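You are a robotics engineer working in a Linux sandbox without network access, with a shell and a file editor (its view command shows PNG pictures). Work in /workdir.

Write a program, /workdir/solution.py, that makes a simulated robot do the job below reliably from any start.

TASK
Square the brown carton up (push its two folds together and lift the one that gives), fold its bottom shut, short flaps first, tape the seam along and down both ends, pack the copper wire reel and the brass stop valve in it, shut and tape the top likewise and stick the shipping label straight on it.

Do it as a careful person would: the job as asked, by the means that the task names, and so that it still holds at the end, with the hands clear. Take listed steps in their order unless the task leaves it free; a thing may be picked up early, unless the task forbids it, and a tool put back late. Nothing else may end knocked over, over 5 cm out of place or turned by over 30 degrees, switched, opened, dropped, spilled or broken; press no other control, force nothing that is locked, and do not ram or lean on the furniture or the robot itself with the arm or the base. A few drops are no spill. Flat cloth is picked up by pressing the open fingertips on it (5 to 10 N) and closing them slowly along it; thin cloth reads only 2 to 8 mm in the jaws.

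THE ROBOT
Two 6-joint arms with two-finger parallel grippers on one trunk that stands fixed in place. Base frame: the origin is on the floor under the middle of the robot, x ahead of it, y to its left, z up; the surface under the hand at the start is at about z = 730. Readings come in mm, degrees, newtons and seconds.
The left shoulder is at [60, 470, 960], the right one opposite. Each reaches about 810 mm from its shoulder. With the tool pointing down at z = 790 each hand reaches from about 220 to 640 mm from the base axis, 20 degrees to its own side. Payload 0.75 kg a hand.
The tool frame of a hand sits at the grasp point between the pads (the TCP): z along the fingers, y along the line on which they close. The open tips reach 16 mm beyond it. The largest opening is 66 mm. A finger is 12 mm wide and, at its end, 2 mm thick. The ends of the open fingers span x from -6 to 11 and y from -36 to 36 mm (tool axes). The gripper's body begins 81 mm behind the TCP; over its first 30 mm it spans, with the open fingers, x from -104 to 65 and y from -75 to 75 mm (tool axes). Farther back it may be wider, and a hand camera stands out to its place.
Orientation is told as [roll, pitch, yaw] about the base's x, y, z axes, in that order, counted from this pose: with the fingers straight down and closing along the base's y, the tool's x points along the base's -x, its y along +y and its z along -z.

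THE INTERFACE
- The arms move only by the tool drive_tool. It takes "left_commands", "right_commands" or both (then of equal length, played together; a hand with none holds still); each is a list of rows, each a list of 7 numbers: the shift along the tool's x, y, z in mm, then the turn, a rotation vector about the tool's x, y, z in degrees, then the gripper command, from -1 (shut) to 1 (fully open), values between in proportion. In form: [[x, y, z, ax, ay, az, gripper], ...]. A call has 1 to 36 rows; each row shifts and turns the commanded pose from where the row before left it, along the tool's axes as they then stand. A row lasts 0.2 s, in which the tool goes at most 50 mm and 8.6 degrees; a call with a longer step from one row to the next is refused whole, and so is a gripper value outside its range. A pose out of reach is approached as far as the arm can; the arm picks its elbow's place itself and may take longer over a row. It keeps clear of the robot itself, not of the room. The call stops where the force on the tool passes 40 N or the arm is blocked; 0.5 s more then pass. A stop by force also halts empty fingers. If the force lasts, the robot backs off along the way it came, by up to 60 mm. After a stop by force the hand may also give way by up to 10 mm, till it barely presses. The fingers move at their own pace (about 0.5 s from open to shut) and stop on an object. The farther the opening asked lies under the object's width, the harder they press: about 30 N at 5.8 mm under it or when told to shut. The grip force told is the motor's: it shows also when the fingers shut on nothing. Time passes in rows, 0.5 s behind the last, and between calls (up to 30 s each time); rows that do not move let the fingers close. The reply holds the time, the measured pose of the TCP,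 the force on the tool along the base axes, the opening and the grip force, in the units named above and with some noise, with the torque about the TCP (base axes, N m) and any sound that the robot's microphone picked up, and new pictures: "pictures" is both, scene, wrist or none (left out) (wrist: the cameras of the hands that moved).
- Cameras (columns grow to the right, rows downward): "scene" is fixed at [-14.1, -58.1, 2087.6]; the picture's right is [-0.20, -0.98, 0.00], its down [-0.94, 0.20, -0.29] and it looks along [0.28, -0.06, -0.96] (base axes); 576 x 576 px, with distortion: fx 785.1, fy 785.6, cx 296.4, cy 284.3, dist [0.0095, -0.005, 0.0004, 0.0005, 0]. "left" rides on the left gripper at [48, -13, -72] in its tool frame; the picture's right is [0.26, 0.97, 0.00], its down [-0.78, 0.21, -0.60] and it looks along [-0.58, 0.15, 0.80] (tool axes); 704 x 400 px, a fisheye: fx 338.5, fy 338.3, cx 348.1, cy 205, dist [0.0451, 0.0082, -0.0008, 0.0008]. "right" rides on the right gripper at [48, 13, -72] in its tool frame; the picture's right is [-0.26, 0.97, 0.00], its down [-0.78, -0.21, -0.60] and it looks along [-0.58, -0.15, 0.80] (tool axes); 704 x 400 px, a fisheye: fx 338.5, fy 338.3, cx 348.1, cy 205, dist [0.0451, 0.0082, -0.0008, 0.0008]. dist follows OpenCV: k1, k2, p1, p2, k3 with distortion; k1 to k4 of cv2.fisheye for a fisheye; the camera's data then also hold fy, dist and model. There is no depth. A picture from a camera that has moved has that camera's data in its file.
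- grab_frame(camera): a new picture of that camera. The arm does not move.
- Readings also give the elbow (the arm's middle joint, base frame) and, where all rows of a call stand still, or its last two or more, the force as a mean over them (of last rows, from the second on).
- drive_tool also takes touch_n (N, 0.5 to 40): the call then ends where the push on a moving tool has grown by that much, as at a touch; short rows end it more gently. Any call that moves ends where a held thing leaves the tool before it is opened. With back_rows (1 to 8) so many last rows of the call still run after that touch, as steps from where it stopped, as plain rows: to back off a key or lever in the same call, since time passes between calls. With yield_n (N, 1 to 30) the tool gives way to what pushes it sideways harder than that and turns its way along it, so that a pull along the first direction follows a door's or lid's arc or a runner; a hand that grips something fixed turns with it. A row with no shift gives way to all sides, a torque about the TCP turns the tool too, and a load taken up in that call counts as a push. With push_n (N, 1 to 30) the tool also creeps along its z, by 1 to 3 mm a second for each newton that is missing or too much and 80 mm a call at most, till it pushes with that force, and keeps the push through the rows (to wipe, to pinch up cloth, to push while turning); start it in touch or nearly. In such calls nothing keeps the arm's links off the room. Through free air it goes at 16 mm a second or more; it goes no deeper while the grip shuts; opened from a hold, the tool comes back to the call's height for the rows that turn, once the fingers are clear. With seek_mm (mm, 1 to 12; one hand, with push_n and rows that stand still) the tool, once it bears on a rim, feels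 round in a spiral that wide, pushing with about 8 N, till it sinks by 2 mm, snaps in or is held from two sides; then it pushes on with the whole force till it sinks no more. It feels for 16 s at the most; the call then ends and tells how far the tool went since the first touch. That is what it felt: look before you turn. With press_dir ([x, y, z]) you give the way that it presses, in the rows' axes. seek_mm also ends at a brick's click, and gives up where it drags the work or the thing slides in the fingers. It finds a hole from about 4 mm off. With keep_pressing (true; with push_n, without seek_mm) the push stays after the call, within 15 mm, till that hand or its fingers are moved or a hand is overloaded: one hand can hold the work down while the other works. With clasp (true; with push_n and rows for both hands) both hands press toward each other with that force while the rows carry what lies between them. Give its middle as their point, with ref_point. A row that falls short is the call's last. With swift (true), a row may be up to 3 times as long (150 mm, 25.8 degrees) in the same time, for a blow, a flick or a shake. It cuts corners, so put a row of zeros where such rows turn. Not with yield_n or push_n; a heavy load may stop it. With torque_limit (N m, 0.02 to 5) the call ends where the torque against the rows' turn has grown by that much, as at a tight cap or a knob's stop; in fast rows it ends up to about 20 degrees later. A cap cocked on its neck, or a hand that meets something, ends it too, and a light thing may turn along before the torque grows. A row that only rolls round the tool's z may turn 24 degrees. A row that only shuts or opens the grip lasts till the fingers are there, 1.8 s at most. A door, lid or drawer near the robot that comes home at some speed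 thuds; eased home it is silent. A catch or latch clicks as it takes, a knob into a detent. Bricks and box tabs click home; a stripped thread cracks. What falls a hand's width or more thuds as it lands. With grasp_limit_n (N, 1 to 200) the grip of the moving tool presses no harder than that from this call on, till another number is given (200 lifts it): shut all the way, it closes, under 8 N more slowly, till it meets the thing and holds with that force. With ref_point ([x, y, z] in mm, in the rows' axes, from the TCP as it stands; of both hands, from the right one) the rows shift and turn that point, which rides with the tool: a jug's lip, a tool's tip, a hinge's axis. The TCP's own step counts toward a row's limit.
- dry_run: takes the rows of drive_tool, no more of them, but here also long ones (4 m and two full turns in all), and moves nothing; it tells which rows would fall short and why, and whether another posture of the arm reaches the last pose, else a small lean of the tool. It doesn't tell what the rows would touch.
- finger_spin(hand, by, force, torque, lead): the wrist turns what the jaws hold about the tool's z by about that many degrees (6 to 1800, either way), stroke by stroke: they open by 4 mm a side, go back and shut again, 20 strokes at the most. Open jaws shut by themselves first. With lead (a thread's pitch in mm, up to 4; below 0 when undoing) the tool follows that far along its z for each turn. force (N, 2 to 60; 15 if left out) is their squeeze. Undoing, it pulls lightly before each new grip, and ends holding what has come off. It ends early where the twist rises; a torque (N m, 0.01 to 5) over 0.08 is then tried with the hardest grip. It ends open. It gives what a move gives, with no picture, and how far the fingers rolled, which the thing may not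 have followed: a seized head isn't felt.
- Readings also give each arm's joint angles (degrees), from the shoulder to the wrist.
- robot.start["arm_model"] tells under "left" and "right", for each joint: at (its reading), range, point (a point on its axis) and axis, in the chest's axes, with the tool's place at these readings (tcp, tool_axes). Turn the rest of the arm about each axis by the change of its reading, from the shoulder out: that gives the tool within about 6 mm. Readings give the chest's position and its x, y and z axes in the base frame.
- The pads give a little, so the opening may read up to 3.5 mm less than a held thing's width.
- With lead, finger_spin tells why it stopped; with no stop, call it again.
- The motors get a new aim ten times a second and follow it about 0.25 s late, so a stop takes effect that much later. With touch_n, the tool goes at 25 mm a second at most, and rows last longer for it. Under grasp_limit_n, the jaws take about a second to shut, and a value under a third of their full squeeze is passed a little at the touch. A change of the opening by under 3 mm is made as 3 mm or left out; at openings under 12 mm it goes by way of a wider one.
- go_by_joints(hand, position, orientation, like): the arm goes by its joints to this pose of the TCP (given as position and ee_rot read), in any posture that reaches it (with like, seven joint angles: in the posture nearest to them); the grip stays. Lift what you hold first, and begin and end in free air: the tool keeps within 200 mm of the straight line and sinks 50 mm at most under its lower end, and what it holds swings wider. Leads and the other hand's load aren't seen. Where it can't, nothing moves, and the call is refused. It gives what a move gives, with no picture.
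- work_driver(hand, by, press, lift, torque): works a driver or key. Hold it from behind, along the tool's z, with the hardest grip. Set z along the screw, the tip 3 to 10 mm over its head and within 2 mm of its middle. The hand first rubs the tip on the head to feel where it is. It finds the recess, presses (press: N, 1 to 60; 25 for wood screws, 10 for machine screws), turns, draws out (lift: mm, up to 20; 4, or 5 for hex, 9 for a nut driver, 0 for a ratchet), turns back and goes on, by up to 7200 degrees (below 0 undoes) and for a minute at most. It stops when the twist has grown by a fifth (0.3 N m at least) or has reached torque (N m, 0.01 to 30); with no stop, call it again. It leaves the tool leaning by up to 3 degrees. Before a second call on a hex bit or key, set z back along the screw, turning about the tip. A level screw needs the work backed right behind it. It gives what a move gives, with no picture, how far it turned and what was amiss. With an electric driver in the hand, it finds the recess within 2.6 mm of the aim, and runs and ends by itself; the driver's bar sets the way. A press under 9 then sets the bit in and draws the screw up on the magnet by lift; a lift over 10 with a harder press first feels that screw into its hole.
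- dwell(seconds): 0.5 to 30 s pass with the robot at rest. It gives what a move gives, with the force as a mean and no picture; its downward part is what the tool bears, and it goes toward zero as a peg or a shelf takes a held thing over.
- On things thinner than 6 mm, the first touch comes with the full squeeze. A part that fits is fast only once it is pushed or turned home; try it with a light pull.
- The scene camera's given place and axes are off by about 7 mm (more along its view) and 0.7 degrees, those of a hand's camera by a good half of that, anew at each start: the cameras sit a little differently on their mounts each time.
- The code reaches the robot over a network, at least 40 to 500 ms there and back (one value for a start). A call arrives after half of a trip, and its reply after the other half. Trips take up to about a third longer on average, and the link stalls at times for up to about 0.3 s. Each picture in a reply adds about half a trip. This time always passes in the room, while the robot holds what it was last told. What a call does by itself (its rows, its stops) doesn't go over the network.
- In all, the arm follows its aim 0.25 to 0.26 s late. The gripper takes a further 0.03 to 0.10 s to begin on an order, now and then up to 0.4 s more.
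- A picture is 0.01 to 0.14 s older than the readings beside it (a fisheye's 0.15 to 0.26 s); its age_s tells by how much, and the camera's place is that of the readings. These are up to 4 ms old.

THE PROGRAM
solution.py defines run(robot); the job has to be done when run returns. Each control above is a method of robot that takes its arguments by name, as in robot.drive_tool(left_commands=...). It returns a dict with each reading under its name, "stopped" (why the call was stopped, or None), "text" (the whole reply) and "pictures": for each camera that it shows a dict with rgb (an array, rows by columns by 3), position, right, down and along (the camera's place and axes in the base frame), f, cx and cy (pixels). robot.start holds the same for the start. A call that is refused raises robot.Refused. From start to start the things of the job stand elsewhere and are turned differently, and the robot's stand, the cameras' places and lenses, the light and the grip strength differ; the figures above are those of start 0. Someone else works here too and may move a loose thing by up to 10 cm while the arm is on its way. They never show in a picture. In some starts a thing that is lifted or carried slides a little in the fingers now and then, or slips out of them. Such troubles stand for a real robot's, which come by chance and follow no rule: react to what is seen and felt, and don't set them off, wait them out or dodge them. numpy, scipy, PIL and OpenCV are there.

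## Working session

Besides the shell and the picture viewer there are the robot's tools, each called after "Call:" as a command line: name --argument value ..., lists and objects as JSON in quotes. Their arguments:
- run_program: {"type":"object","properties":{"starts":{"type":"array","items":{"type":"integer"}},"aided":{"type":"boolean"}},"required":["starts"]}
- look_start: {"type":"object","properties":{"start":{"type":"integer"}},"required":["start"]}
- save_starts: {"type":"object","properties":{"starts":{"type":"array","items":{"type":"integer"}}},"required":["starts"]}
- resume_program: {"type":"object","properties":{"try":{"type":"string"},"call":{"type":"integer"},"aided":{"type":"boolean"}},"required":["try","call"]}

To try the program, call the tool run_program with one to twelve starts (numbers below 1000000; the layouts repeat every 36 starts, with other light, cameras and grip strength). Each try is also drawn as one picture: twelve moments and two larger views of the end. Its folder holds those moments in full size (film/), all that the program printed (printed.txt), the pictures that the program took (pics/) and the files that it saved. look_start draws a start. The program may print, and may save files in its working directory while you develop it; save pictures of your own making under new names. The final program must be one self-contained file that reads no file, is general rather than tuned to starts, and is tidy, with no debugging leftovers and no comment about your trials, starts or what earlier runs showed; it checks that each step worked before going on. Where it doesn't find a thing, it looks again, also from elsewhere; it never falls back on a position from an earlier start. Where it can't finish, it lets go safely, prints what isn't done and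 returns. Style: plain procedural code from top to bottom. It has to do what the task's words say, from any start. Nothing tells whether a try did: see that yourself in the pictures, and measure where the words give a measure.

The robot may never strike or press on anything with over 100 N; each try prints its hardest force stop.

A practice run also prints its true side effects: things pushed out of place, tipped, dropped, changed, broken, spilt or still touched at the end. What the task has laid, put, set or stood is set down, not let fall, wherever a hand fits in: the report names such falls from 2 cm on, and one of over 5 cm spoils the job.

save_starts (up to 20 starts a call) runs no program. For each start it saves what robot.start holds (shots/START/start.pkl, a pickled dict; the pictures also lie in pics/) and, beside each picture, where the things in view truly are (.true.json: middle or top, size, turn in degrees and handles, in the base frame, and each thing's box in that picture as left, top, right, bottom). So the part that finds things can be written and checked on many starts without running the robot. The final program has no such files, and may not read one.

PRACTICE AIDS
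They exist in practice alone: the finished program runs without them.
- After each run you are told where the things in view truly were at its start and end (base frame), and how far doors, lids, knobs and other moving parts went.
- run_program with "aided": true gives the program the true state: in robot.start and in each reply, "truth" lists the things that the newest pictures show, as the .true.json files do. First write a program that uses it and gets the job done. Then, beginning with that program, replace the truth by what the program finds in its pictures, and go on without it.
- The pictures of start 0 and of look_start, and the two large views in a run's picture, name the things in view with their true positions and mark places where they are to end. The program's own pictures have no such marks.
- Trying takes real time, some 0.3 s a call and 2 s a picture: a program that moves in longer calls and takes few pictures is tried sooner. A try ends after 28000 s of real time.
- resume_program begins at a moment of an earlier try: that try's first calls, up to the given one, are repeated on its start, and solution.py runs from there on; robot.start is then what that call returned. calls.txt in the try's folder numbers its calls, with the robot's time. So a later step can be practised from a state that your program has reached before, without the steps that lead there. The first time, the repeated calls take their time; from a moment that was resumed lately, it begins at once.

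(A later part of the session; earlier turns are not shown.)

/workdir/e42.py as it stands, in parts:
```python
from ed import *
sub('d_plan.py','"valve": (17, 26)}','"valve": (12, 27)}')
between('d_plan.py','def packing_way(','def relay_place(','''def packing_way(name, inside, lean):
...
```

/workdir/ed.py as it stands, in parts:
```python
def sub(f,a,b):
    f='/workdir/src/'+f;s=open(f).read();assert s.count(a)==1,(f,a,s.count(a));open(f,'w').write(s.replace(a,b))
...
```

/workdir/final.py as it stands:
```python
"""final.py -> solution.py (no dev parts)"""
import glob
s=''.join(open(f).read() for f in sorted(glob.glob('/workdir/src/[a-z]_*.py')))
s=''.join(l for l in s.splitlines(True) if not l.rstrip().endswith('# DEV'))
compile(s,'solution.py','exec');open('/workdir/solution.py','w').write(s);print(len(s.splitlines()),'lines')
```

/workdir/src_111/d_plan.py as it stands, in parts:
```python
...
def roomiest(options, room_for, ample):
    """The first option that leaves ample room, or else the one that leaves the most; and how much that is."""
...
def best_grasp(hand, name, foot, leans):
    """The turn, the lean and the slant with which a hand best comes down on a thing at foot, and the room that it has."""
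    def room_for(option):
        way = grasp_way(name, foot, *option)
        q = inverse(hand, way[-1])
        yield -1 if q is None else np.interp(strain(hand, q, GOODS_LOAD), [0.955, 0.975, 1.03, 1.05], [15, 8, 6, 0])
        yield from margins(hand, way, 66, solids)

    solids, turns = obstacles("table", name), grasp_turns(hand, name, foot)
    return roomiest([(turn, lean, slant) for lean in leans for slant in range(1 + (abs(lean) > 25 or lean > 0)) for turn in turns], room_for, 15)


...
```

```bash
cd /workdir; export OMP_NUM_THREADS=1 OPENBLAS_NUM_THREADS=1; PYTHONPATH=. python3 - <<'E'
from ed import *
sub('d_plan.py','''    return roomiest([(turn, lean, slant) for lean in leans for slant in range(1 + (abs(lean) > 25 or lean > 0)) for turn in turns], room_for, 15)
''','''    options = [(turn, lean, slant) for lean in leans for slant in range(1 + (abs(lean) > 25 or lean > 0)) for turn in turns]
    return roomiest(options, room_for, 15)
''')
E
python3 final.py; python3 -c "import solution"; grep -n "#" solution.py | grep -v "^[0-9]*:# -----" | cut -c1-190 | head -90; cp solution.py sol_111.py; rm -r src_111; cp -r src src_111
```

```text
2144 lines
20:STATE = {}  # the robot, its last reply, and what has been found out about the room
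82:STIFFNESS = np.array([1.2, 4.2, 3.8, 0.7, 1.3, 0.19])  # N m per degree
83:FARTHEST_LEAD = 50  # a command that lies much farther beyond the tool counts as a blocked arm
86:SHOULDER = {hand: (np.array([60.0, 470 * SIDE[hand], 960]), np.eye(3)) for hand in HANDS}  # as the readings have it
88:EMPTY = dict(held=None, carried=[], load=(0, TIP), point=TIP)  # what a hand holds, its outline, its weight, where it pushes
644:# A shape is a list of marks (cue, weight, points, tangents) in the thing's own axes, and the solids that hide them.
645:# A place is (x, y, z, yaw).
701:        dusky = ramp(b - r, 0.08, 0.2) * ramp(-(r + g + b) / 3, 0.3, 0.5)  # grey, in the light that brown card throws back
842:ROLLED_SHAPES = {"reel": [rolled_reel()], "valve": [stop_valve(60), stop_valve(88)]}  # on a flat of its nuts, or on its wheel
843:HANGING_LABEL = turned([  # x runs from the fingertips along the label, which droops
846:REGIONS = {  # where to search first: the middle, and how far from it in x, y and yaw
854:# The standing carton has its own axes: x along its seam, from the middle of its foot. Its sides, each with a flap,
855:# are numbered: 0 the far end, 1 the near end, 2 the left side, 3 the right side.
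857:THINGS = {}  # the place of each thing
858:GOODS = {"reel": ((53, 31.5), (44, 27)), "valve": ((31, 35), (44, 16))}  # how wide and how high they are taken: upright, rolled
859:RIM = 37.5  # how high their top rims are
860:PACKED = {"reel": (22, 38), "valve": (12, 27)}  # how far from the carton's middle they go: out of the end flaps' swing
861:ROLLED = set()  # those of them that lie on their sides
862:FALLEN = {}  # those that have slipped out of a hand, and how many tries are left to take them up in the carton
863:GOODS_LOAD = 2, 30 * Z  # their weight, and where it hangs on the tool
868:UPSIDE_DOWN, UPRIGHT = 126.5, 52.5  # how high the middle of the walls stands
869:LABEL_Y = 26  # the label goes this far left of the seam
870:FIRM_X = 285  # from here on there is surely table
871:NEAREST_Y = 62  # a thing that lies farther right is in the way of the standing carton
901:FOLD_EDGE = np.array([-3, 0, 16.0])  # the edge of the fingertips that bears on a fold
902:OFF_MIDDLE = 16  # the folds are held this much toward the bottom flaps
903:OPENING = [  # shear, squeeze, slope of the diagonal, height, lean of each hand, share of the way to where it is to stand
907:GUN_GRIP = np.array([-36, 17, 34.0]), DOWN  # the gun's pose in the tool's axes
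911:LEANS = {LEFT: (0, -10, -20, 10, 20, -30, 30, -45, 45), RIGHT: (-20, -30, -10, 0)}  # for the reel and the valve
912:TAIL = {UPSIDE_DOWN: 48, UPRIGHT: 44}  # how far down the end walls the tape goes; the top's must not meet the bottom's
1036:    stages = dict(  # the roller along the seam and over the top, the gun's lean, the push along the seam and down, the roll
1405:CARTON = {}  # the standing carton: its place, waist, shear, the angles of its upper flaps, whether it is lying or taped
```

Call:
run_program --starts '[137,145,148,149,150,153,156,158,164,170,172,174]'

```text
start 137: the program ran to its end; ended at 1235 s after 396 calls; force stops 0; side effects: none; picture: runs/111_start137/film.png
truly, at the start (base frame, mm): brown carton middle [374.0, -53.0, 732.0], turned -101.0 degrees; copper wire reel middle [314.0, 221.0, 749.0], turned 135.0 degrees; brown carton inside top [331.0, -45.0, 808.0], turned -101.0 degrees; brass stop valve middle [350.0, 123.0, 750.0], turned 14.0 degrees; shipping label middle [474.0, 201.0, 805.0], turned -111.0 degrees; terminal cover middle [481.0, 336.0, 751.0], turned -90.0 degrees; label feeder middle [498.0, 192.0, 767.0], turned -111.0 degrees; terminal block middle [357.0, 333.0, 748.0], turned -90.0 degrees; shaft cap middle [419.0, 375.0, 746.0], turned -90.0 degrees; speed knob middle [543.0, 320.0, 748.0], turned -90.0 degrees; capacitor middle [543.0, 375.0, 766.0], turned -90.0 degrees; motor parts board middle [450.0, 402.0, 735.0], turned -90.0 degrees; thumb nut middle [419.0, 430.0, 747.0], turned 90.0 degrees; thumb nut middle [481.0, 430.0, 747.0], turned 90.0 degrees; thumb nut middle [357.0, 430.0, 747.0], turned 90.0 degrees; brown carton left wall middle [381.0, -19.0, 738.0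], turned to 2.0 degrees (shut 90.0, open 0.0)
truly, at the end (base frame, mm): brown carton middle [388.0, -70.0, 782.0], turned 7.0 degrees; shipping label middle [398.0, -118.0, 835.0], turned -83.0 degrees; thumb nut middle [419.0, 430.0, 747.0], turned 90.0 degrees; ball bearing middle [419.0, 485.0, 745.0], turned -90.0 degrees; thumb nut middle [357.0, 430.0, 747.0], turned 90.0 degrees; ball bearing middle [357.0, 485.0, 745.0], turned -90.0 degrees; red tape gun middle [463.0, -408.0, 759.0], turned 22.0 degrees; thumb nut middle [481.0, 430.0, 747.0], turned 90.0 degrees; shaft sleeve middle [481.0, 485.0, 745.0], turned -90.0 degrees; shaft cap middle [419.0, 375.0, 746.0], turned -90.0 degrees; motor parts board middle [450.0, 402.0, 735.0], turned -90.0 degrees; capacitor middle [543.0, 375.0, 766.0], turned -90.0 degrees; terminal cover middle [481.0, 336.0, 751.0], turned -90.0 degrees; terminal block middle [357.0, 333.0, 748.0], turned -90.0 degrees; thumb nut middle [543.0, 430.0, 747.0], turned 90.0 degrees; dust collar middle [543.0, 485.0, 744.0], turned -90.0 degrees
truly, parts that move: brown carton left wall turns from 90 (shut) to 0 (open) degrees: 2 at the start, 2 to 135 on the way, 91.1 at the end; brown carton back top flap turns from 90 (shut) to 0 (open) degrees: 0 at the start, -55.7 to 90.9 on the way, 90.1 at the end; brown carton back wall turns from 90 (shut) to 0 (open) degrees: 178 at the start, 45 to 178 on the way, 88.9 at the end; brown carton back bottom flap turns from 90 (shut) to 0 (open) degrees: 0 at the start, 0 to 90.6 on the way, 90 at the end; brown carton front top flap turns from 90 (shut) to 0 (open) degrees: 0 at the start, -51.6 to 90.6 on the way, 90.4 at the end; brown carton left top flap turns from 90 (shut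) to 0 (open) degrees: 0 at the start, 0 to 148.3 on the way, 90.6 at the end; brown carton left bottom flap turns from 90 (shut) to 0 (open) degrees: 0 at the start, 0 to 148.9 on the way, 89.7 at the end; brown carton front bottom flap turns from 90 (shut) to 0 (open) degrees: 0 at the start, -1.5 to 90.5 on the way, 90 at the end
The carton is packed, taped and labelled.

start 145: the program ran to its end; ended at 1125 s after 372 calls; force stops 0; side effects: none; picture: runs/111_start145/film.png
truly, at the start (base frame, mm): brown carton middle [470.0, 20.0, 732.0], turned -90.0 degrees; copper wire reel middle [317.0, 237.0, 749.0], turned 128.0 degrees; brown carton inside top [425.0, 20.0, 808.0], turned -90.0 degrees; brass stop valve middle [433.0, 316.0, 750.0], turned -51.0 degrees; shipping label middle [565.0, 255.0, 805.0], turned -90.0 degrees; terminal block middle [407.0, 433.0, 748.0], turned -90.0 degrees; label feeder middle [591.0, 255.0, 767.0], turned -90.0 degrees; brown carton back bottom flap middle [381.0, -130.0, 741.0], turned to 0.0 degrees (shut 90.0, open 0.0); brown carton front bottom flap middle [381.0, 20.0, 732.0], turned to 0.0 degrees (shut 90.0, open 0.0); brown carton left bottom flap middle [385.0, 55.0, 738.0], turned to 0.0 degrees (shut 90.0, open 0.0); terminal cover middle [531.0, 436.0, 751.0], turned -90.0 degrees; shaft cap middle [469.0, 475.0, 746.0], turned -90.0 degrees; brown carton left wall middle [470.0, 55.0, 738.0], turned to 2.0 degrees (shut 90.0, open 0.0); thumb nut middle [407.0, 530.0, 747.0], turned 90.0 degrees; brown carton back wall middle [470.0, -130.0, 741.0], turned to 178.0 degrees (shut 90.0, open 0.0); speed knob middle [593.0, 420.0, 748.0], turned -90.0 degrees
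truly, at the end (base frame, mm): brown carton middle [391.0, -70.0, 782.0], turned 7.0 degrees; shipping label middle [400.0, -118.0, 835.0], turned -83.0 degrees; terminal block middle [407.0, 433.0, 748.0], turned -90.0 degrees; thumb nut middle [407.0, 530.0, 747.0], turned 90.0 degrees; shaft cap middle [469.0, 475.0, 746.0], turned -90.0 degrees; thumb nut middle [469.0, 530.0, 747.0], turned 90.0 degrees; ball bearing middle [407.0, 585.0, 745.0], turned -90.0 degrees; terminal cover middle [531.0, 436.0, 751.0], turned -90.0 degrees; ball bearing middle [469.0, 585.0, 745.0], turned -90.0 degrees; thumb nut middle [531.0, 530.0, 747.0], turned 90.0 degrees; motor parts board middle [500.0, 502.0, 735.0], turned -90.0 degrees; backing plate middle [395.0, -581.0, 749.0], turned -90.0 degrees; red tape gun middle [498.0, -356.0, 759.0], turned 4.0 degrees; capacitor middle [593.0, 475.0, 766.0], turned -90.0 degrees; shaft sleeve middle [531.0, 585.0, 745.0], turned -90.0 degrees; brown carton back top flap middle [401.0, -185.0, 833.0], turned to 90.1 degrees (shut 90.0, open 0.0)
truly, parts that move: brown carton back bottom flap turns from 90 (shut) to 0 (open) degrees: 0 at the start, 0 to 90.8 on the way, 90 at the end; brown carton front bottom flap turns from 90 (shut) to 0 (open) degrees: 0 at the start, -1.5 to 90.5 on the way, 90 at the end; brown carton left bottom flap turns from 90 (shut) to 0 (open) degrees: 0 at the start, 0 to 148 on the way, 89.7 at the end; brown carton left wall turns from 90 (shut) to 0 (open) degrees: 2 at the start, 2 to 135 on the way, 91 at the end; brown carton back wall turns from 90 (shut) to 0 (open) degrees: 178 at the start, 45 to 178 on the way, 89 at the end; brown carton back top flap turns from 90 (shut) to 0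 (open) degrees: 0 at the start, -54.2 to 90.9 on the way, 90.1 at the end; brown carton left top flap turns from 90 (shut) to 0 (open) degrees: 0 at the start, 0 to 146.4 on the way, 91.1 at the end; brown carton front top flap turns from 90 (shut) to 0 (open) degrees: 0 at the start, -52.8 to 90.5 on the way, 90.4 at the end
The carton is packed, taped and labelled.

start 148: the program ran to its end; ended at 1205 s after 450 calls; force stops 1, the hardest at 49 N; side effects: none; picture: runs/111_start148/film.png
truly, at the start (base frame, mm): copper wire reel middle [314.0, 155.0, 749.0], turned -109.0 degrees; brown carton inside top [375.0, -130.0, 808.0], turned -90.0 degrees; brass stop valve middle [384.0, 50.0, 750.0], turned -174.0 degrees; shipping label middle [515.0, 105.0, 805.0], turned -90.0 degrees; brown carton back wall middle [420.0, -280.0, 741.0], turned to 178.0 degrees (shut 90.0, open 0.0); brown carton back top flap middle [509.0, -280.0, 741.0], turned to 0.0 degrees (shut 90.0, open 0.0); brown carton back bottom flap middle [331.0, -280.0, 741.0], turned to 0.0 degrees (shut 90.0, open 0.0); brown carton left wall middle [420.0, -95.0, 738.0], turned to 2.0 degrees (shut 90.0, open 0.0); brown carton front top flap middle [509.0, -130.0, 732.0], turned to 0.0 degrees (shut 90.0, open 0.0); brown carton front bottom flap middle [331.0, -130.0, 732.0], turned to 0.0 degrees (shut 90.0, open 0.0); brown carton left top flap middle [505.0, -95.0, 738.0], turned to 0.0 degrees (shut 90.0, open 0.0); brown carton left bottom flap middle [335.0, -95.0, 738.0], turned to 0.0 degrees (shut 90.0, open 0.0); red tape gun middle [444.0, -508.0, 759.0], turned 5.0 degrees; carton leaflet middle [769.0, -195.0, 863.0], turned -90.0 degrees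; terminal block middle [357.0, 283.0, 748.0], turned -90.0 degrees; label feeder middle [541.0, 105.0, 767.0], turned -90.0 degrees
truly, at the end (base frame, mm): brown carton middle [385.0, -72.0, 782.0], turned 8.0 degrees; shipping label middle [395.0, -120.0, 835.0], turned -82.0 degrees; red tape gun middle [452.0, -503.0, 759.0], turned 4.0 degrees; ball bearing middle [419.0, 435.0, 745.0], turned -90.0 degrees; ball bearing middle [357.0, 435.0, 745.0], turned -90.0 degrees; thumb nut middle [419.0, 380.0, 747.0], turned 90.0 degrees; thumb nut middle [357.0, 380.0, 747.0], turned 90.0 degrees; shaft sleeve middle [481.0, 435.0, 745.0], turned -90.0 degrees; thumb nut middle [481.0, 380.0, 747.0], turned 90.0 degrees; shaft cap middle [419.0, 325.0, 746.0], turned -90.0 degrees; motor foot middle [460.0, 595.0, 786.0], turned -90.0 degrees; dust collar middle [543.0, 435.0, 744.0], turned -90.0 degrees; brown carton back top flap middle [399.0, -187.0, 833.0], turned to 90.2 degrees (shut 90.0, open 0.0); motor parts board middle [450.0, 352.0, 735.0], turned -90.0 degrees; thumb nut middle [543.0, 380.0, 747.0], turned 90.0 degrees; capacitor middle [543.0, 325.0, 766.0], turned -90.0 degrees
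truly, parts that move: brown carton back wall turns from 90 (shut) to 0 (open) degrees: 178 at the start, 45 to 178 on the way, 89.3 at the end; brown carton back top flap turns from 90 (shut) to 0 (open) degrees: 0 at the start, -55.7 to 91.2 on the way, 90.2 at the end; brown carton back bottom flap turns from 90 (shut) to 0 (open) degrees: 0 at the start, 0 to 90.9 on the way, 90 at the end; brown carton left wall turns from 90 (shut) to 0 (open) degrees: 2 at the start, 2 to 135 on the way, 90.7 at the end; brown carton front top flap turns from 90 (shut) to 0 (open) degrees: 0 at the start, -52.1 to 90.9 on the way, 90.4 at the end; brown carton front bottom flap turns from 90 (shut) to 0 (open) degrees: 0 at the start, -1.5 to 90.6 on the way, 90 at the end; brown carton left top flap turns from 90 (shut) to 0 (open) degrees: 0 at the start, 0 to 147.1 on the way, 90.6 at the end; brown carton left bottom flap turns from 90 (shut) to 0 (open) degrees: 0 at the start, 0 to 149.2 on the way, 89.7 at the end
Trouble: a move was cut short (stopped in row 2 (right hand): the force on the tool passed its limit at 49 N (the readings are from after the stop); the commanded pose is now the measured one).
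The carton is packed, taped and labelled.

start 149: the program ran to its end; ended at 1096 s after 371 calls; force stops 0; side effects: none; picture: runs/111_start149/film.png
truly, at the start (base frame, mm): brown carton middle [460.0, -61.0, 732.0], turned -87.0 degrees; copper wire reel middle [313.0, 93.0, 749.0], turned 0.0 degrees; brown carton inside top [416.0, -63.0, 808.0], turned -87.0 degrees; brass stop valve middle [496.0, 127.0, 750.0], turned -89.0 degrees; shipping label middle [565.0, 136.0, 805.0], turned -89.0 degrees; terminal block middle [357.0, 333.0, 748.0], turned -90.0 degrees; terminal cover middle [481.0, 336.0, 751.0], turned -90.0 degrees; label feeder middle [591.0, 137.0, 767.0], turned -89.0 degrees; brown carton left bottom flap middle [374.0, -29.0, 738.0], turned to 0.0 degrees (shut 90.0, open 0.0); shaft cap middle [419.0, 375.0, 746.0], turned -90.0 degrees; brown carton left wall middle [459.0, -26.0, 738.0], turned to 2.0 degrees (shut 90.0, open 0.0); speed knob middle [543.0, 320.0, 748.0], turned -90.0 degrees; capacitor middle [543.0, 375.0, 766.0], turned -90.0 degrees; brown carton front bottom flap middle [372.0, -65.0, 732.0], turned to 0.0 degrees (shut 90.0, open 0.0); motor parts board middle [450.0, 402.0, 735.0], turned -90.0 degrees; brown carton left top flap middle [544.0, -22.0, 738.0], turned to 0.0 degrees (shut 90.0, open 0.0)
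truly, at the end (base frame, mm): brown carton middle [390.0, -74.0, 782.0], turned 8.0 degrees; shipping label middle [401.0, -126.0, 835.0], turned -83.0 degrees; thumb nut middle [419.0, 430.0, 747.0], turned 90.0 degrees; thumb nut middle [357.0, 430.0, 747.0], turned 90.0 degrees; red tape gun middle [470.0, -470.0, 759.0], turned 6.0 degrees; thumb nut middle [481.0, 430.0, 747.0], turned 90.0 degrees; shaft cap middle [419.0, 375.0, 746.0], turned -90.0 degrees; motor parts board middle [450.0, 402.0, 735.0], turned -90.0 degrees; capacitor middle [543.0, 375.0, 766.0], turned -90.0 degrees; terminal block middle [357.0, 333.0, 748.0], turned -90.0 degrees; terminal cover middle [481.0, 336.0, 751.0], turned -90.0 degrees; thumb nut middle [543.0, 430.0, 747.0], turned 90.0 degrees; dust collar middle [543.0, 485.0, 744.0], turned -90.0 degrees; brown carton back top flap middle [404.0, -189.0, 833.0], turned to 90.2 degrees (shut 90.0, open 0.0); brown carton back wall middle [409.0, -227.0, 782.0], turned to 88.9 degrees (shut 90.0, open 0.0); speed knob middle [543.0, 320.0, 748.0], turned -90.0 degrees
truly, parts that move: brown carton left bottom flap turns from 90 (shut) to 0 (open) degrees: 0 at the start, 0 to 150.8 on the way, 89.7 at the end; brown carton left wall turns from 90 (shut) to 0 (open) degrees: 2 at the start, 2 to 135 on the way, 91 at the end; brown carton front bottom flap turns from 90 (shut) to 0 (open) degrees: 0 at the start, -1.5 to 90.6 on the way, 90 at the end; brown carton left top flap turns from 90 (shut) to 0 (open) degrees: 0 at the start, 0 to 148.3 on the way, 90.4 at the end; brown carton back bottom flap turns from 90 (shut) to 0 (open) degrees: 0 at the start, 0 to 90.8 on the way, 90 at the end; brown carton back wall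 turns from 90 (shut) to 0 (open) degrees: 178 at the start, 45 to 178 on the way, 88.9 at the end; brown carton back top flap turns from 90 (shut) to 0 (open) degrees: 0 at the start, -53.6 to 91.1 on the way, 90.2 at the end; brown carton front top flap turns from 90 (shut) to 0 (open) degrees: 0 at the start, -50.5 to 90.5 on the way, 90.3 at the end
The carton is packed, taped and labelled.

start 150: the program ran to its end; ended at 1115 s after 400 calls; force stops 0; side effects: none; picture: runs/111_start150/film.png
truly, at the start (base frame, mm): brown carton middle [420.0, -130.0, 732.0], turned -90.0 degrees; copper wire reel middle [311.0, 153.0, 749.0], turned -101.0 degrees; brown carton inside top [375.0, -130.0, 808.0], turned -90.0 degrees; brass stop valve middle [399.0, 22.0, 750.0], turned -178.0 degrees; shipping label middle [515.0, 105.0, 805.0], turned -90.0 degrees; brown carton back bottom flap middle [331.0, -280.0, 741.0], turned to 0.0 degrees (shut 90.0, open 0.0); brown carton back wall middle [420.0, -280.0, 741.0], turned to 178.0 degrees (shut 90.0, open 0.0); brown carton front bottom flap middle [331.0, -130.0, 732.0], turned to 0.0 degrees (shut 90.0, open 0.0); brown carton left bottom flap middle [335.0, -95.0, 738.0], turned to 0.0 degrees (shut 90.0, open 0.0); brown carton left wall middle [420.0, -95.0, 738.0], turned to 2.0 degrees (shut 90.0, open 0.0); brown carton back top flap middle [509.0, -280.0, 741.0], turned to 0.0 degrees (shut 90.0, open 0.0); brown carton front top flap middle [509.0, -130.0, 732.0], turned to 0.0 degrees (shut 90.0, open 0.0); brown carton left top flap middle [505.0, -95.0, 738.0], turned to 0.0 degrees (shut 90.0, open 0.0); terminal block middle [357.0, 283.0, 748.0], turned -90.0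 degrees; label feeder middle [541.0, 105.0, 767.0], turned -90.0 degrees; red tape gun middle [444.0, -508.0, 759.0], turned 5.0 degrees
truly, at the end (base frame, mm): brown carton middle [386.0, -70.0, 782.0], turned 8.0 degrees; shipping label middle [398.0, -121.0, 835.0], turned -82.0 degrees; red tape gun middle [453.0, -500.0, 759.0], turned 5.0 degrees; ball bearing middle [419.0, 435.0, 745.0], turned -90.0 degrees; ball bearing middle [357.0, 435.0, 745.0], turned -90.0 degrees; thumb nut middle [419.0, 380.0, 747.0], turned 90.0 degrees; thumb nut middle [357.0, 380.0, 747.0], turned 90.0 degrees; shaft sleeve middle [481.0, 435.0, 745.0], turned -90.0 degrees; thumb nut middle [481.0, 380.0, 747.0], turned 90.0 degrees; shaft cap middle [419.0, 325.0, 746.0], turned -90.0 degrees; motor foot middle [460.0, 595.0, 786.0], turned -90.0 degrees; dust collar middle [543.0, 435.0, 744.0], turned -90.0 degrees; motor parts board middle [450.0, 352.0, 735.0], turned -90.0 degrees; brown carton back top flap middle [401.0, -185.0, 833.0], turned to 90.2 degrees (shut 90.0, open 0.0); thumb nut middle [543.0, 380.0, 747.0], turned 90.0 degrees; capacitor middle [543.0, 325.0, 766.0], turned -90.0 degrees
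truly, parts that move: brown carton back bottom flap turns from 90 (shut) to 0 (open) degrees: 0 at the start, 0 to 90.8 on the way, 90 at the end; brown carton back wall turns from 90 (shut) to 0 (open) degrees: 178 at the start, 45 to 178 on the way, 90.2 at the end; brown carton front bottom flap turns from 90 (shut) to 0 (open) degrees: 0 at the start, -1.5 to 90.6 on the way, 90 at the end; brown carton left bottom flap turns from 90 (shut) to 0 (open) degrees: 0 at the start, 0 to 146.5 on the way, 89.7 at the end; brown carton left wall turns from 90 (shut) to 0 (open) degrees: 2 at the start, 2 to 135 on the way, 89.8 at the end; brown carton back top flap turns from 90 (shut) to 0 (open) degrees: 0 at the start, -54.8 to 91.2 on the way, 90.2 at the end; brown carton front top flap turns from 90 (shut) to 0 (open) degrees: 0 at the start, -52.2 to 91.1 on the way, 90.4 at the end; brown carton left top flap turns from 90 (shut) to 0 (open) degrees: 0 at the start, 0 to 143.5 on the way, 90.8 at the end
The carton is packed, taped and labelled.

start 153: the program ran to its end; ended at 1065 s after 402 calls; force stops 0; side effects: none; picture: runs/111_start153/film.png
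truly, at the start (base frame, mm): brown carton middle [434.0, -55.0, 732.0], turned -102.0 degrees; copper wire reel middle [426.0, 228.0, 749.0], turned 5.0 degrees; brown carton inside top [391.0, -46.0, 808.0], turned -102.0 degrees; brass stop valve middle [396.0, 148.0, 750.0], turned -146.0 degrees; shipping label middle [581.0, 180.0, 805.0], turned -71.0 degrees; brown carton back wall middle [402.0, -202.0, 741.0], turned to 178.0 degrees (shut 90.0, open 0.0); brown carton left wall middle [442.0, -21.0, 738.0], turned to 2.0 degrees (shut 90.0, open 0.0); brown carton back bottom flap middle [315.0, -183.0, 741.0], turned to 0.0 degrees (shut 90.0, open 0.0); brown carton front bottom flap middle [347.0, -36.0, 732.0], turned to 0.0 degrees (shut 90.0, open 0.0); brown carton left bottom flap middle [359.0, -3.0, 738.0], turned to 0.0 degrees (shut 90.0, open 0.0); brown carton back top flap middle [489.0, -221.0, 741.0], turned to 0.0 degrees (shut 90.0, open 0.0); brown carton front top flap middle [521.0, -74.0, 732.0], turned to 0.0 degrees (shut 90.0, open 0.0); brown carton left top flap middle [525.0, -39.0, 738.0], turned to 0.0 degrees (shut 90.0, open 0.0); terminal block middle [407.0, 383.0, 748.0], turned -90.0 degrees; red tape gun middle [498.0, -418.0, 759.0], turned 12.0 degrees; label feeder middle [605.0, 188.0, 767.0], turned -71.0 degrees
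truly, at the end (base frame, mm): brown carton middle [387.0, -75.0, 782.0], turned 7.0 degrees; shipping label middle [397.0, -124.0, 835.0], turned -84.0 degrees; thumb nut middle [407.0, 480.0, 747.0], turned 90.0 degrees; thumb nut middle [469.0, 480.0, 747.0], turned 90.0 degrees; shaft cap middle [469.0, 425.0, 746.0], turned -90.0 degrees; terminal block middle [407.0, 383.0, 748.0], turned -90.0 degrees; ball bearing middle [407.0, 535.0, 745.0], turned -90.0 degrees; ball bearing middle [469.0, 535.0, 745.0], turned -90.0 degrees; thumb nut middle [531.0, 480.0, 747.0], turned 90.0 degrees; terminal cover middle [531.0, 386.0, 751.0], turned -90.0 degrees; motor parts board middle [500.0, 452.0, 735.0], turned -90.0 degrees; red tape gun middle [504.0, -412.0, 759.0], turned 13.0 degrees; shaft sleeve middle [531.0, 535.0, 745.0], turned -90.0 degrees; capacitor middle [593.0, 425.0, 766.0], turned -90.0 degrees; brown carton back top flap middle [398.0, -190.0, 833.0], turned to 90.2 degrees (shut 90.0, open 0.0); thumb nut middle [593.0, 480.0, 747.0], turned 90.0 degrees
truly, parts that move: brown carton back wall turns from 90 (shut) to 0 (open) degrees: 178 at the start, 45 to 178 on the way, 89.2 at the end; brown carton left wall turns from 90 (shut) to 0 (open) degrees: 2 at the start, 2 to 135 on the way, 90.8 at the end; brown carton back bottom flap turns from 90 (shut) to 0 (open) degrees: 0 at the start, 0 to 90.9 on the way, 90 at the end; brown carton front bottom flap turns from 90 (shut) to 0 (open) degrees: 0 at the start, -1.3 to 90.7 on the way, 90 at the end; brown carton left bottom flap turns from 90 (shut) to 0 (open) degrees: 0 at the start, 0 to 151.7 on the way, 89.7 at the end; brown carton back top flap turns from 90 (shut) to 0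 (open) degrees: 0 at the start, -53.8 to 91.1 on the way, 90.2 at the end; brown carton front top flap turns from 90 (shut) to 0 (open) degrees: 0 at the start, -52.2 to 90.7 on the way, 90.5 at the end; brown carton left top flap turns from 90 (shut) to 0 (open) degrees: 0 at the start, 0 to 147.2 on the way, 92 at the end
The carton is packed, taped and labelled.

start 156: the program ran to its end; ended at 1185 s after 370 calls; force stops 0; side effects: none; picture: runs/111_start156/film.png
truly, at the start (base frame, mm): brown carton middle [352.0, -12.0, 732.0], turned -73.0 degrees; copper wire reel middle [316.0, 343.0, 749.0], turned -80.0 degrees; brown carton inside top [310.0, -25.0, 808.0], turned -73.0 degrees; brass stop valve middle [311.0, 241.0, 750.0], turned -148.0 degrees; shipping label middle [479.0, 286.0, 805.0], turned -121.0 degrees; terminal cover middle [481.0, 436.0, 751.0], turned -90.0 degrees; terminal block middle [357.0, 433.0, 748.0], turned -90.0 degrees; shaft cap middle [419.0, 475.0, 746.0], turned -90.0 degrees; capacitor middle [543.0, 475.0, 766.0], turned -90.0 degrees; label feeder middle [501.0, 272.0, 767.0], turned -121.0 degrees; speed knob middle [543.0, 420.0, 748.0], turned -90.0 degrees; thumb nut middle [419.0, 530.0, 747.0], turned 90.0 degrees; motor parts board middle [450.0, 502.0, 735.0], turned -90.0 degrees; thumb nut middle [357.0, 530.0, 747.0], turned 90.0 degrees; thumb nut middle [481.0, 530.0, 747.0], turned 90.0 degrees; brown carton left bottom flap middle [261.0, -3.0, 738.0], turned to 0.0 degrees (shut 90.0, open 0.0)
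truly, at the end (base frame, mm): brown carton middle [401.0, -47.0, 782.0], turned 1.0 degrees; shipping label middle [406.0, -97.0, 835.0], turned -89.0 degrees; terminal cover middle [481.0, 436.0, 751.0], turned -90.0 degrees; terminal block middle [357.0, 433.0, 748.0], turned -90.0 degrees; capacitor middle [543.0, 475.0, 766.0], turned -90.0 degrees; motor parts board middle [450.0, 502.0, 735.0], turned -90.0 degrees; thumb nut middle [543.0, 530.0, 747.0], turned 90.0 degrees; speed knob middle [543.0, 420.0, 748.0], turned -90.0 degrees; brake drum middle [530.0, -575.0, 756.0], turned -90.0 degrees; red tape gun middle [443.0, -317.0, 759.0], turned -3.0 degrees; backing plate middle [345.0, -581.0, 749.0], turned -90.0 degrees; dust collar middle [543.0, 585.0, 744.0], turned -90.0 degrees; label feeder middle [501.0, 272.0, 767.0], turned -121.0 degrees; brown carton back top flap middle [403.0, -162.0, 833.0], turned to 90.3 degrees (shut 90.0, open 0.0); brown carton back wall middle [404.0, -200.0, 782.0], turned to 89.6 degrees (shut 90.0, open 0.0); brown carton left top flap middle [329.0, -126.0, 827.0], turned to 92.5 degrees (shut 90.0, open 0.0)
truly, parts that move: brown carton left bottom flap turns from 90 (shut) to 0 (open) degrees: 0 at the start, 0 to 148.2 on the way, 89.7 at the end; brown carton back wall turns from 90 (shut) to 0 (open) degrees: 178 at the start, 45 to 178 on the way, 89.6 at the end; brown carton back top flap turns from 90 (shut) to 0 (open) degrees: 0 at the start, -53.5 to 91.3 on the way, 90.3 at the end; brown carton back bottom flap turns from 90 (shut) to 0 (open) degrees: 0 at the start, 0 to 90.7 on the way, 90 at the end; brown carton left top flap turns from 90 (shut) to 0 (open) degrees: 0 at the start,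 0 to 147.4 on the way, 92.5 at the end; brown carton left wall turns from 90 (shut) to 0 (open) degrees: 2 at the start, 2 to 135 on the way, 90.4 at the end; brown carton front top flap turns from 90 (shut) to 0 (open) degrees: 0 at the start, -50.2 to 91 on the way, 90.5 at the end; brown carton front bottom flap turns from 90 (shut) to 0 (open) degrees: 0 at the start, -1.5 to 90.5 on the way, 90 at the end
The carton is packed, taped and labelled.

start 158: the program ran to its end; ended at 1111 s after 400 calls; force stops 0; side effects: none; picture: runs/111_start158/film.png
truly, at the start (base frame, mm): brown carton middle [420.0, -80.0, 732.0], turned -90.0 degrees; copper wire reel middle [420.0, 150.0, 749.0], turned -29.0 degrees; brown carton inside top [375.0, -80.0, 808.0], turned -90.0 degrees; brass stop valve middle [315.0, 93.0, 750.0], turned 111.0 degrees; shipping label middle [515.0, 155.0, 805.0], turned -90.0 degrees; brown carton back wall middle [420.0, -230.0, 741.0], turned to 178.0 degrees (shut 90.0, open 0.0); brown carton back bottom flap middle [331.0, -230.0, 741.0], turned to 0.0 degrees (shut 90.0, open 0.0); brown carton front bottom flap middle [331.0, -80.0, 732.0], turned to 0.0 degrees (shut 90.0, open 0.0); brown carton left wall middle [420.0, -45.0, 738.0], turned to 2.0 degrees (shut 90.0, open 0.0); brown carton left bottom flap middle [335.0, -45.0, 738.0], turned to 0.0 degrees (shut 90.0, open 0.0); brown carton back top flap middle [509.0, -230.0, 741.0], turned to 0.0 degrees (shut 90.0, open 0.0); brown carton front top flap middle [509.0, -80.0, 732.0], turned to 0.0 degrees (shut 90.0, open 0.0); brown carton left top flap middle [505.0, -45.0, 738.0], turned to 0.0 degrees (shut 90.0, open 0.0);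 label feeder middle [541.0, 155.0, 767.0], turned -90.0 degrees; terminal block middle [357.0, 333.0, 748.0], turned -90.0 degrees; terminal cover middle [481.0, 336.0, 751.0], turned -90.0 degrees
truly, at the end (base frame, mm): brown carton middle [386.0, -75.0, 782.0], turned 9.0 degrees; shipping label middle [395.0, -126.0, 835.0], turned -81.0 degrees; red tape gun middle [455.0, -454.0, 759.0], turned 6.0 degrees; thumb nut middle [419.0, 430.0, 747.0], turned 90.0 degrees; ball bearing middle [419.0, 485.0, 745.0], turned -90.0 degrees; thumb nut middle [357.0, 430.0, 747.0], turned 90.0 degrees; ball bearing middle [357.0, 485.0, 745.0], turned -90.0 degrees; thumb nut middle [481.0, 430.0, 747.0], turned 90.0 degrees; shaft sleeve middle [481.0, 485.0, 745.0], turned -90.0 degrees; shaft cap middle [419.0, 375.0, 746.0], turned -90.0 degrees; motor parts board middle [450.0, 402.0, 735.0], turned -90.0 degrees; capacitor middle [543.0, 375.0, 766.0], turned -90.0 degrees; terminal block middle [357.0, 333.0, 748.0], turned -90.0 degrees; terminal cover middle [481.0, 336.0, 751.0], turned -90.0 degrees; thumb nut middle [543.0, 430.0, 747.0], turned 90.0 degrees; dust collar middle [543.0, 485.0, 744.0], turned -90.0 degrees
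truly, parts that move: brown carton back wall turns from 90 (shut) to 0 (open) degrees: 178 at the start, 45 to 178 on the way, 90.1 at the end; brown carton back bottom flap turns from 90 (shut) to 0 (open) degrees: 0 at the start, 0 to 91 on the way, 90 at the end; brown carton front bottom flap turns from 90 (shut) to 0 (open) degrees: 0 at the start, -1.5 to 90.8 on the way, 90 at the end; brown carton left wall turns from 90 (shut) to 0 (open) degrees: 2 at the start, 2 to 135 on the way, 89.9 at the end; brown carton left bottom flap turns from 90 (shut) to 0 (open) degrees: 0 at the start, 0 to 147.4 on the way, 89.7 at the end; brown carton back top flap turns from 90 (shut) to 0 (open) degrees: 0 at the start, -54.5 to 91.6 on the way, 90.4 at the end; brown carton front top flap turns from 90 (shut) to 0 (open) degrees: 0 at the start, -50.7 to 91.2 on the way, 90.5 at the end; brown carton left top flap turns from 90 (shut) to 0 (open) degrees: 0 at the start, 0 to 148 on the way, 92.8 at the end
The carton is packed, taped and labelled.

start 164: the program ran to its end; ended at 1177 s after 395 calls; force stops 0; side effects: none; picture: runs/111_start164/film.png
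truly, at the start (base frame, mm): brown carton middle [367.0, 21.0, 732.0], turned -93.0 degrees; copper wire reel middle [453.0, 223.0, 749.0], turned 27.0 degrees; brown carton inside top [323.0, 24.0, 808.0], turned -93.0 degrees; brass stop valve middle [360.0, 265.0, 750.0], turned -85.0 degrees; shipping label middle [566.0, 201.0, 805.0], turned -91.0 degrees; brown carton back wall middle [359.0, -128.0, 741.0], turned to 178.0 degrees (shut 90.0, open 0.0); brown carton left wall middle [369.0, 56.0, 738.0], turned to 2.0 degrees (shut 90.0, open 0.0); brown carton back bottom flap middle [270.0, -123.0, 741.0], turned to 0.0 degrees (shut 90.0, open 0.0); brown carton front bottom flap middle [279.0, 26.0, 732.0], turned to 0.0 degrees (shut 90.0, open 0.0); terminal block middle [357.0, 383.0, 748.0], turned -90.0 degrees; brown carton left bottom flap middle [284.0, 61.0, 738.0], turned to 0.0 degrees (shut 90.0, open 0.0); terminal cover middle [481.0, 386.0, 751.0], turned -90.0 degrees; brown carton back top flap middle [448.0, -133.0, 741.0], turned to 0.0 degrees (shut 90.0, open 0.0); brown carton front top flap middle [456.0, 16.0, 732.0], turned to 0.0 degrees (shut 90.0, open 0.0); brown carton left top flap middle [454.0, 52.0, 738.0], turned to 0.0 degrees (shut 90.0, open 0.0); shaft cap middle [419.0, 425.0, 746.0], turned -90.0 degrees
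truly, at the end (base frame, mm): brown carton middle [384.0, -72.0, 782.0], turned 8.0 degrees; shipping label middle [396.0, -122.0, 835.0], turned -82.0 degrees; thumb nut middle [419.0, 480.0, 747.0], turned 90.0 degrees; thumb nut middle [357.0, 480.0, 747.0], turned 90.0 degrees; shaft cap middle [419.0, 425.0, 746.0], turned -90.0 degrees; thumb nut middle [481.0, 480.0, 747.0], turned 90.0 degrees; ball bearing middle [419.0, 535.0, 745.0], turned -90.0 degrees; ball bearing middle [357.0, 535.0, 745.0], turned -90.0 degrees; terminal block middle [357.0, 383.0, 748.0], turned -90.0 degrees; terminal cover middle [481.0, 386.0, 751.0], turned -90.0 degrees; capacitor middle [543.0, 425.0, 766.0], turned -90.0 degrees; red tape gun middle [458.0, -372.0, 759.0], turned -12.0 degrees; motor parts board middle [450.0, 452.0, 735.0], turned -90.0 degrees; shaft sleeve middle [481.0, 535.0, 745.0], turned -90.0 degrees; thumb nut middle [543.0, 480.0, 747.0], turned 90.0 degrees; dust collar middle [543.0, 535.0, 744.0], turned -90.0 degrees
truly, parts that move: brown carton back wall turns from 90 (shut) to 0 (open) degrees: 178 at the start, 45 to 178 on the way, 88.5 at the end; brown carton left wall turns from 90 (shut) to 0 (open) degrees: 2 at the start, 2 to 135 on the way, 91.5 at the end; brown carton back bottom flap turns from 90 (shut) to 0 (open) degrees: 0 at the start, 0 to 90.7 on the way, 90 at the end; brown carton front bottom flap turns from 90 (shut) to 0 (open) degrees: 0 at the start, -1.5 to 90.5 on the way, 90 at the end; brown carton left bottom flap turns from 90 (shut) to 0 (open) degrees: 0 at the start, 0 to 151.9 on the way, 89.7 at the end; brown carton back top flap turns from 90 (shut) to 0 (open) degrees: 0 at the start, -54.7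 to 90.7 on the way, 90 at the end; brown carton front top flap turns from 90 (shut) to 0 (open) degrees: 0 at the start, -50.6 to 90.5 on the way, 90.3 at the end; brown carton left top flap turns from 90 (shut) to 0 (open) degrees: 0 at the start, 0 to 146.3 on the way, 90 at the end
The carton is packed, taped and labelled.

start 170: the program ran to its end; ended at 1075 s after 386 calls; force stops 0; side effects: none; picture: runs/111_start170/film.png
truly, at the start (base frame, mm): brown carton middle [377.0, 26.0, 732.0], turned -78.0 degrees; copper wire reel middle [484.0, 192.0, 749.0], turned 98.0 degrees; brown carton inside top [333.0, 17.0, 808.0], turned -78.0 degrees; brass stop valve middle [427.0, 304.0, 750.0], turned 8.0 degrees; shipping label middle [597.0, 192.0, 805.0], turned -91.0 degrees; brown carton front bottom flap middle [290.0, 7.0, 732.0], turned to 0.0 degrees (shut 90.0, open 0.0); brown carton back bottom flap middle [322.0, -139.0, 741.0], turned to 0.0 degrees (shut 90.0, open 0.0); brown carton left bottom flap middle [286.0, 43.0, 738.0], turned to 0.0 degrees (shut 90.0, open 0.0); brown carton back wall middle [409.0, -120.0, 741.0], turned to 178.0 degrees (shut 90.0, open 0.0); brown carton left wall middle [369.0, 61.0, 738.0], turned to 2.0 degrees (shut 90.0, open 0.0); terminal block middle [407.0, 383.0, 748.0], turned -90.0 degrees; brown carton front top flap middle [464.0, 46.0, 732.0], turned to 0.0 degrees (shut 90.0, open 0.0); brown carton left top flap middle [452.0, 79.0, 738.0], turned to 0.0 degrees (shut 90.0, open 0.0); brown carton back top flap middle [496.0, -101.0, 741.0], turned to 0.0 degrees (shut 90.0, open 0.0); shaft cap middle [469.0, 425.0, 746.0], turned -90.0 degrees; thumb nut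 middle [407.0, 480.0, 747.0], turned 90.0 degrees
truly, at the end (base frame, mm): brown carton middle [390.0, -73.0, 782.0], turned 7.0 degrees; shipping label middle [400.0, -122.0, 835.0], turned -84.0 degrees; thumb nut middle [407.0, 480.0, 747.0], turned 90.0 degrees; thumb nut middle [469.0, 480.0, 747.0], turned 90.0 degrees; shaft cap middle [469.0, 425.0, 746.0], turned -90.0 degrees; terminal block middle [407.0, 383.0, 748.0], turned -90.0 degrees; ball bearing middle [469.0, 535.0, 745.0], turned -90.0 degrees; thumb nut middle [531.0, 480.0, 747.0], turned 90.0 degrees; motor parts board middle [500.0, 452.0, 735.0], turned -90.0 degrees; terminal cover middle [531.0, 386.0, 751.0], turned -90.0 degrees; shaft sleeve middle [531.0, 535.0, 745.0], turned -90.0 degrees; red tape gun middle [514.0, -371.0, 759.0], turned 3.0 degrees; capacitor middle [593.0, 425.0, 766.0], turned -90.0 degrees; brown carton back top flap middle [402.0, -188.0, 833.0], turned to 90.1 degrees (shut 90.0, open 0.0); thumb nut middle [593.0, 480.0, 747.0], turned 90.0 degrees; backing plate middle [395.0, -631.0, 749.0], turned -90.0 degrees
truly, parts that move: brown carton front bottom flap turns from 90 (shut) to 0 (open) degrees: 0 at the start, -1.5 to 90.7 on the way, 90 at the end; brown carton back bottom flap turns from 90 (shut) to 0 (open) degrees: 0 at the start, 0 to 90.9 on the way, 90 at the end; brown carton left bottom flap turns from 90 (shut) to 0 (open) degrees: 0 at the start, 0 to 149 on the way, 89.7 at the end; brown carton back wall turns from 90 (shut) to 0 (open) degrees: 178 at the start, 45 to 178 on the way, 89.7 at the end; brown carton left wall turns from 90 (shut) to 0 (open) degrees: 2 at the start, 2 to 135 on the way, 90.3 at the end; brown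 carton front top flap turns from 90 (shut) to 0 (open) degrees: 0 at the start, -52.9 to 90.8 on the way, 90.4 at the end; brown carton left top flap turns from 90 (shut) to 0 (open) degrees: 0 at the start, 0 to 143.2 on the way, 90.9 at the end; brown carton back top flap turns from 90 (shut) to 0 (open) degrees: 0 at the start, -55.2 to 91 on the way, 90.1 at the end
The carton is packed, taped and labelled.

start 172: the program ran to its end; ended at 1068 s after 372 calls; force stops 0; side effects: none; picture: runs/111_start172/film.png
truly, at the start (base frame, mm): brown carton middle [356.0, -21.0, 732.0], turned -110.0 degrees; copper wire reel middle [290.0, 250.0, 749.0], turned -74.0 degrees; brown carton inside top [314.0, -6.0, 808.0], turned -110.0 degrees; brass stop valve middle [405.0, 161.0, 750.0], turned -3.0 degrees; shipping label middle [496.0, 212.0, 805.0], turned -93.0 degrees; brown carton back wall middle [304.0, -162.0, 741.0], turned to 178.0 degrees (shut 90.0, open 0.0); brown carton left wall middle [368.0, 12.0, 738.0], turned to 2.0 degrees (shut 90.0, open 0.0); brown carton back top flap middle [387.0, -192.0, 741.0], turned to 0.0 degrees (shut 90.0, open 0.0); brown carton back bottom flap middle [221.0, -131.0, 741.0], turned to 0.0 degrees (shut 90.0, open 0.0); brown carton front top flap middle [439.0, -52.0, 732.0], turned to 0.0 degrees (shut 90.0, open 0.0); brown carton front bottom flap middle [272.0, 10.0, 732.0], turned to 0.0 degrees (shut 90.0, open 0.0); brown carton left top flap middle [447.0, -17.0, 738.0], turned to 0.0 degrees (shut 90.0, open 0.0); terminal block middle [307.0, 383.0, 748.0], turned -90.0 degrees; brown carton left bottom flap middle [288.0, 41.0, 738.0], turned to 0.0 degrees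 (shut 90.0, open 0.0); label feeder middle [522.0, 211.0, 767.0], turned -93.0 degrees; terminal cover middle [431.0, 386.0, 751.0], turned -90.0 degrees
truly, at the end (base frame, mm): brown carton middle [387.0, -75.0, 782.0], turned 8.0 degrees; shipping label middle [398.0, -121.0, 835.0], turned -81.0 degrees; capacitor middle [493.0, 425.0, 766.0], turned -90.0 degrees; thumb nut middle [431.0, 480.0, 747.0], turned 90.0 degrees; thumb nut middle [369.0, 480.0, 747.0], turned 90.0 degrees; shaft cap middle [369.0, 425.0, 746.0], turned -90.0 degrees; terminal cover middle [431.0, 386.0, 751.0], turned -90.0 degrees; shaft sleeve middle [431.0, 535.0, 745.0], turned -90.0 degrees; ball bearing middle [369.0, 535.0, 745.0], turned -90.0 degrees; thumb nut middle [493.0, 480.0, 747.0], turned 90.0 degrees; thumb nut middle [307.0, 480.0, 747.0], turned 90.0 degrees; motor parts board middle [400.0, 452.0, 735.0], turned -90.0 degrees; red tape gun middle [434.0, -377.0, 759.0], turned 12.0 degrees; dust collar middle [493.0, 535.0, 744.0], turned -90.0 degrees; ball bearing middle [307.0, 535.0, 745.0], turned -90.0 degrees; terminal block middle [307.0, 383.0, 748.0], turned -90.0 degrees
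truly, parts that move: brown carton back wall turns from 90 (shut) to 0 (open) degrees: 178 at the start, 45 to 178 on the way, 88.6 at the end; brown carton left wall turns from 90 (shut) to 0 (open) degrees: 2 at the start, 2 to 135 on the way, 91.4 at the end; brown carton back top flap turns from 90 (shut) to 0 (open) degrees: 0 at the start, -55.3 to 90.8 on the way, 90.1 at the end; brown carton back bottom flap turns from 90 (shut) to 0 (open) degrees: 0 at the start, 0 to 90.6 on the way, 90 at the end; brown carton front top flap turns from 90 (shut) to 0 (open) degrees: 0 at the start, -48.9 to 90.5 on the way, 90.3 at the end; brown carton front bottom flap turns from 90 (shut) to 0 (open) degrees: 0 at the start, -1.5 to 90.4 on the way, 90 at the end; brown carton left top flap turns from 90 (shut) to 0 (open) degrees: 0 at the start, 0 to 148.9 on the way, 90.4 at the end; brown carton left bottom flap turns from 90 (shut) to 0 (open) degrees: 0 at the start, 0 to 149.3 on the way, 89.7 at the end
The carton is packed, taped and labelled.

start 174: the program ran to its end; ended at 1194 s after 427 calls; force stops 0; side effects: none; picture: runs/111_start174/film.png
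truly, at the start (base frame, mm): brown carton middle [420.0, -80.0, 732.0], turned -90.0 degrees; copper wire reel middle [347.0, 145.0, 749.0], turned -170.0 degrees; brown carton inside top [375.0, -80.0, 808.0], turned -90.0 degrees; brass stop valve middle [269.0, 129.0, 750.0], turned -74.0 degrees; shipping label middle [515.0, 155.0, 805.0], turned -90.0 degrees; brown carton back bottom flap middle [331.0, -230.0, 741.0], turned to 0.0 degrees (shut 90.0, open 0.0); brown carton back wall middle [420.0, -230.0, 741.0], turned to 178.0 degrees (shut 90.0, open 0.0); brown carton front bottom flap middle [331.0, -80.0, 732.0], turned to 0.0 degrees (shut 90.0, open 0.0); brown carton left bottom flap middle [335.0, -45.0, 738.0], turned to 0.0 degrees (shut 90.0, open 0.0); brown carton left wall middle [420.0, -45.0, 738.0], turned to 2.0 degrees (shut 90.0, open 0.0); brown carton back top flap middle [509.0, -230.0, 741.0], turned to 0.0 degrees (shut 90.0, open 0.0); terminal block middle [357.0, 333.0, 748.0], turned -90.0 degrees; brown carton front top flap middle [509.0, -80.0, 732.0], turned to 0.0 degrees (shut 90.0, open 0.0); label feeder middle [541.0, 155.0, 767.0], turned -90.0 degrees; brown carton left top flap middle [505.0, -45.0, 738.0], turned to 0.0 degrees (shut 90.0, open 0.0); terminal cover middle [481.0, 336.0, 751.0], turned -90.0 degrees
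truly, at the end (base frame, mm): brown carton middle [382.0, -73.0, 782.0], turned 7.0 degrees; shipping label middle [390.0, -121.0, 835.0], turned -82.0 degrees; thumb nut middle [419.0, 430.0, 747.0], turned 90.0 degrees; thumb nut middle [481.0, 430.0, 747.0], turned 90.0 degrees; red tape gun middle [453.0, -454.0, 759.0], turned 4.0 degrees; shaft cap middle [419.0, 375.0, 746.0], turned -90.0 degrees; motor parts board middle [450.0, 402.0, 735.0], turned -90.0 degrees; capacitor middle [543.0, 375.0, 766.0], turned -90.0 degrees; terminal cover middle [481.0, 336.0, 751.0], turned -90.0 degrees; terminal block middle [357.0, 333.0, 748.0], turned -90.0 degrees; thumb nut middle [543.0, 430.0, 747.0], turned 90.0 degrees; brown carton back top flap middle [390.0, -188.0, 833.0], turned to 90.1 degrees (shut 90.0, open 0.0); speed knob middle [543.0, 320.0, 748.0], turned -90.0 degrees; brown carton back wall middle [395.0, -226.0, 782.0], turned to 88.3 degrees (shut 90.0, open 0.0); brown carton left top flap middle [315.0, -159.0, 829.0], turned to 90.3 degrees (shut 90.0, open 0.0); backing plate middle [345.0, -681.0, 749.0], turned -90.0 degrees
truly, parts that move: brown carton back bottom flap turns from 90 (shut) to 0 (open) degrees: 0 at the start, 0 to 90.5 on the way, 90 at the end; brown carton back wall turns from 90 (shut) to 0 (open) degrees: 178 at the start, 45 to 178 on the way, 88.3 at the end; brown carton front bottom flap turns from 90 (shut) to 0 (open) degrees: 0 at the start, -1.5 to 90.4 on the way, 90 at the end; brown carton left bottom flap turns from 90 (shut) to 0 (open) degrees: 0 at the start, 0 to 148.7 on the way, 89.7 at the end; brown carton left wall turns from 90 (shut) to 0 (open) degrees: 2 at the start, 2 to 135 on the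 way, 91.7 at the end; brown carton back top flap turns from 90 (shut) to 0 (open) degrees: 0 at the start, -55.7 to 90.7 on the way, 90.1 at the end; brown carton front top flap turns from 90 (shut) to 0 (open) degrees: 0 at the start, -49.7 to 90.4 on the way, 90.3 at the end; brown carton left top flap turns from 90 (shut) to 0 (open) degrees: 0 at the start, 0 to 148.2 on the way, 90.3 at the end
The carton is packed, taped and labelled.
```

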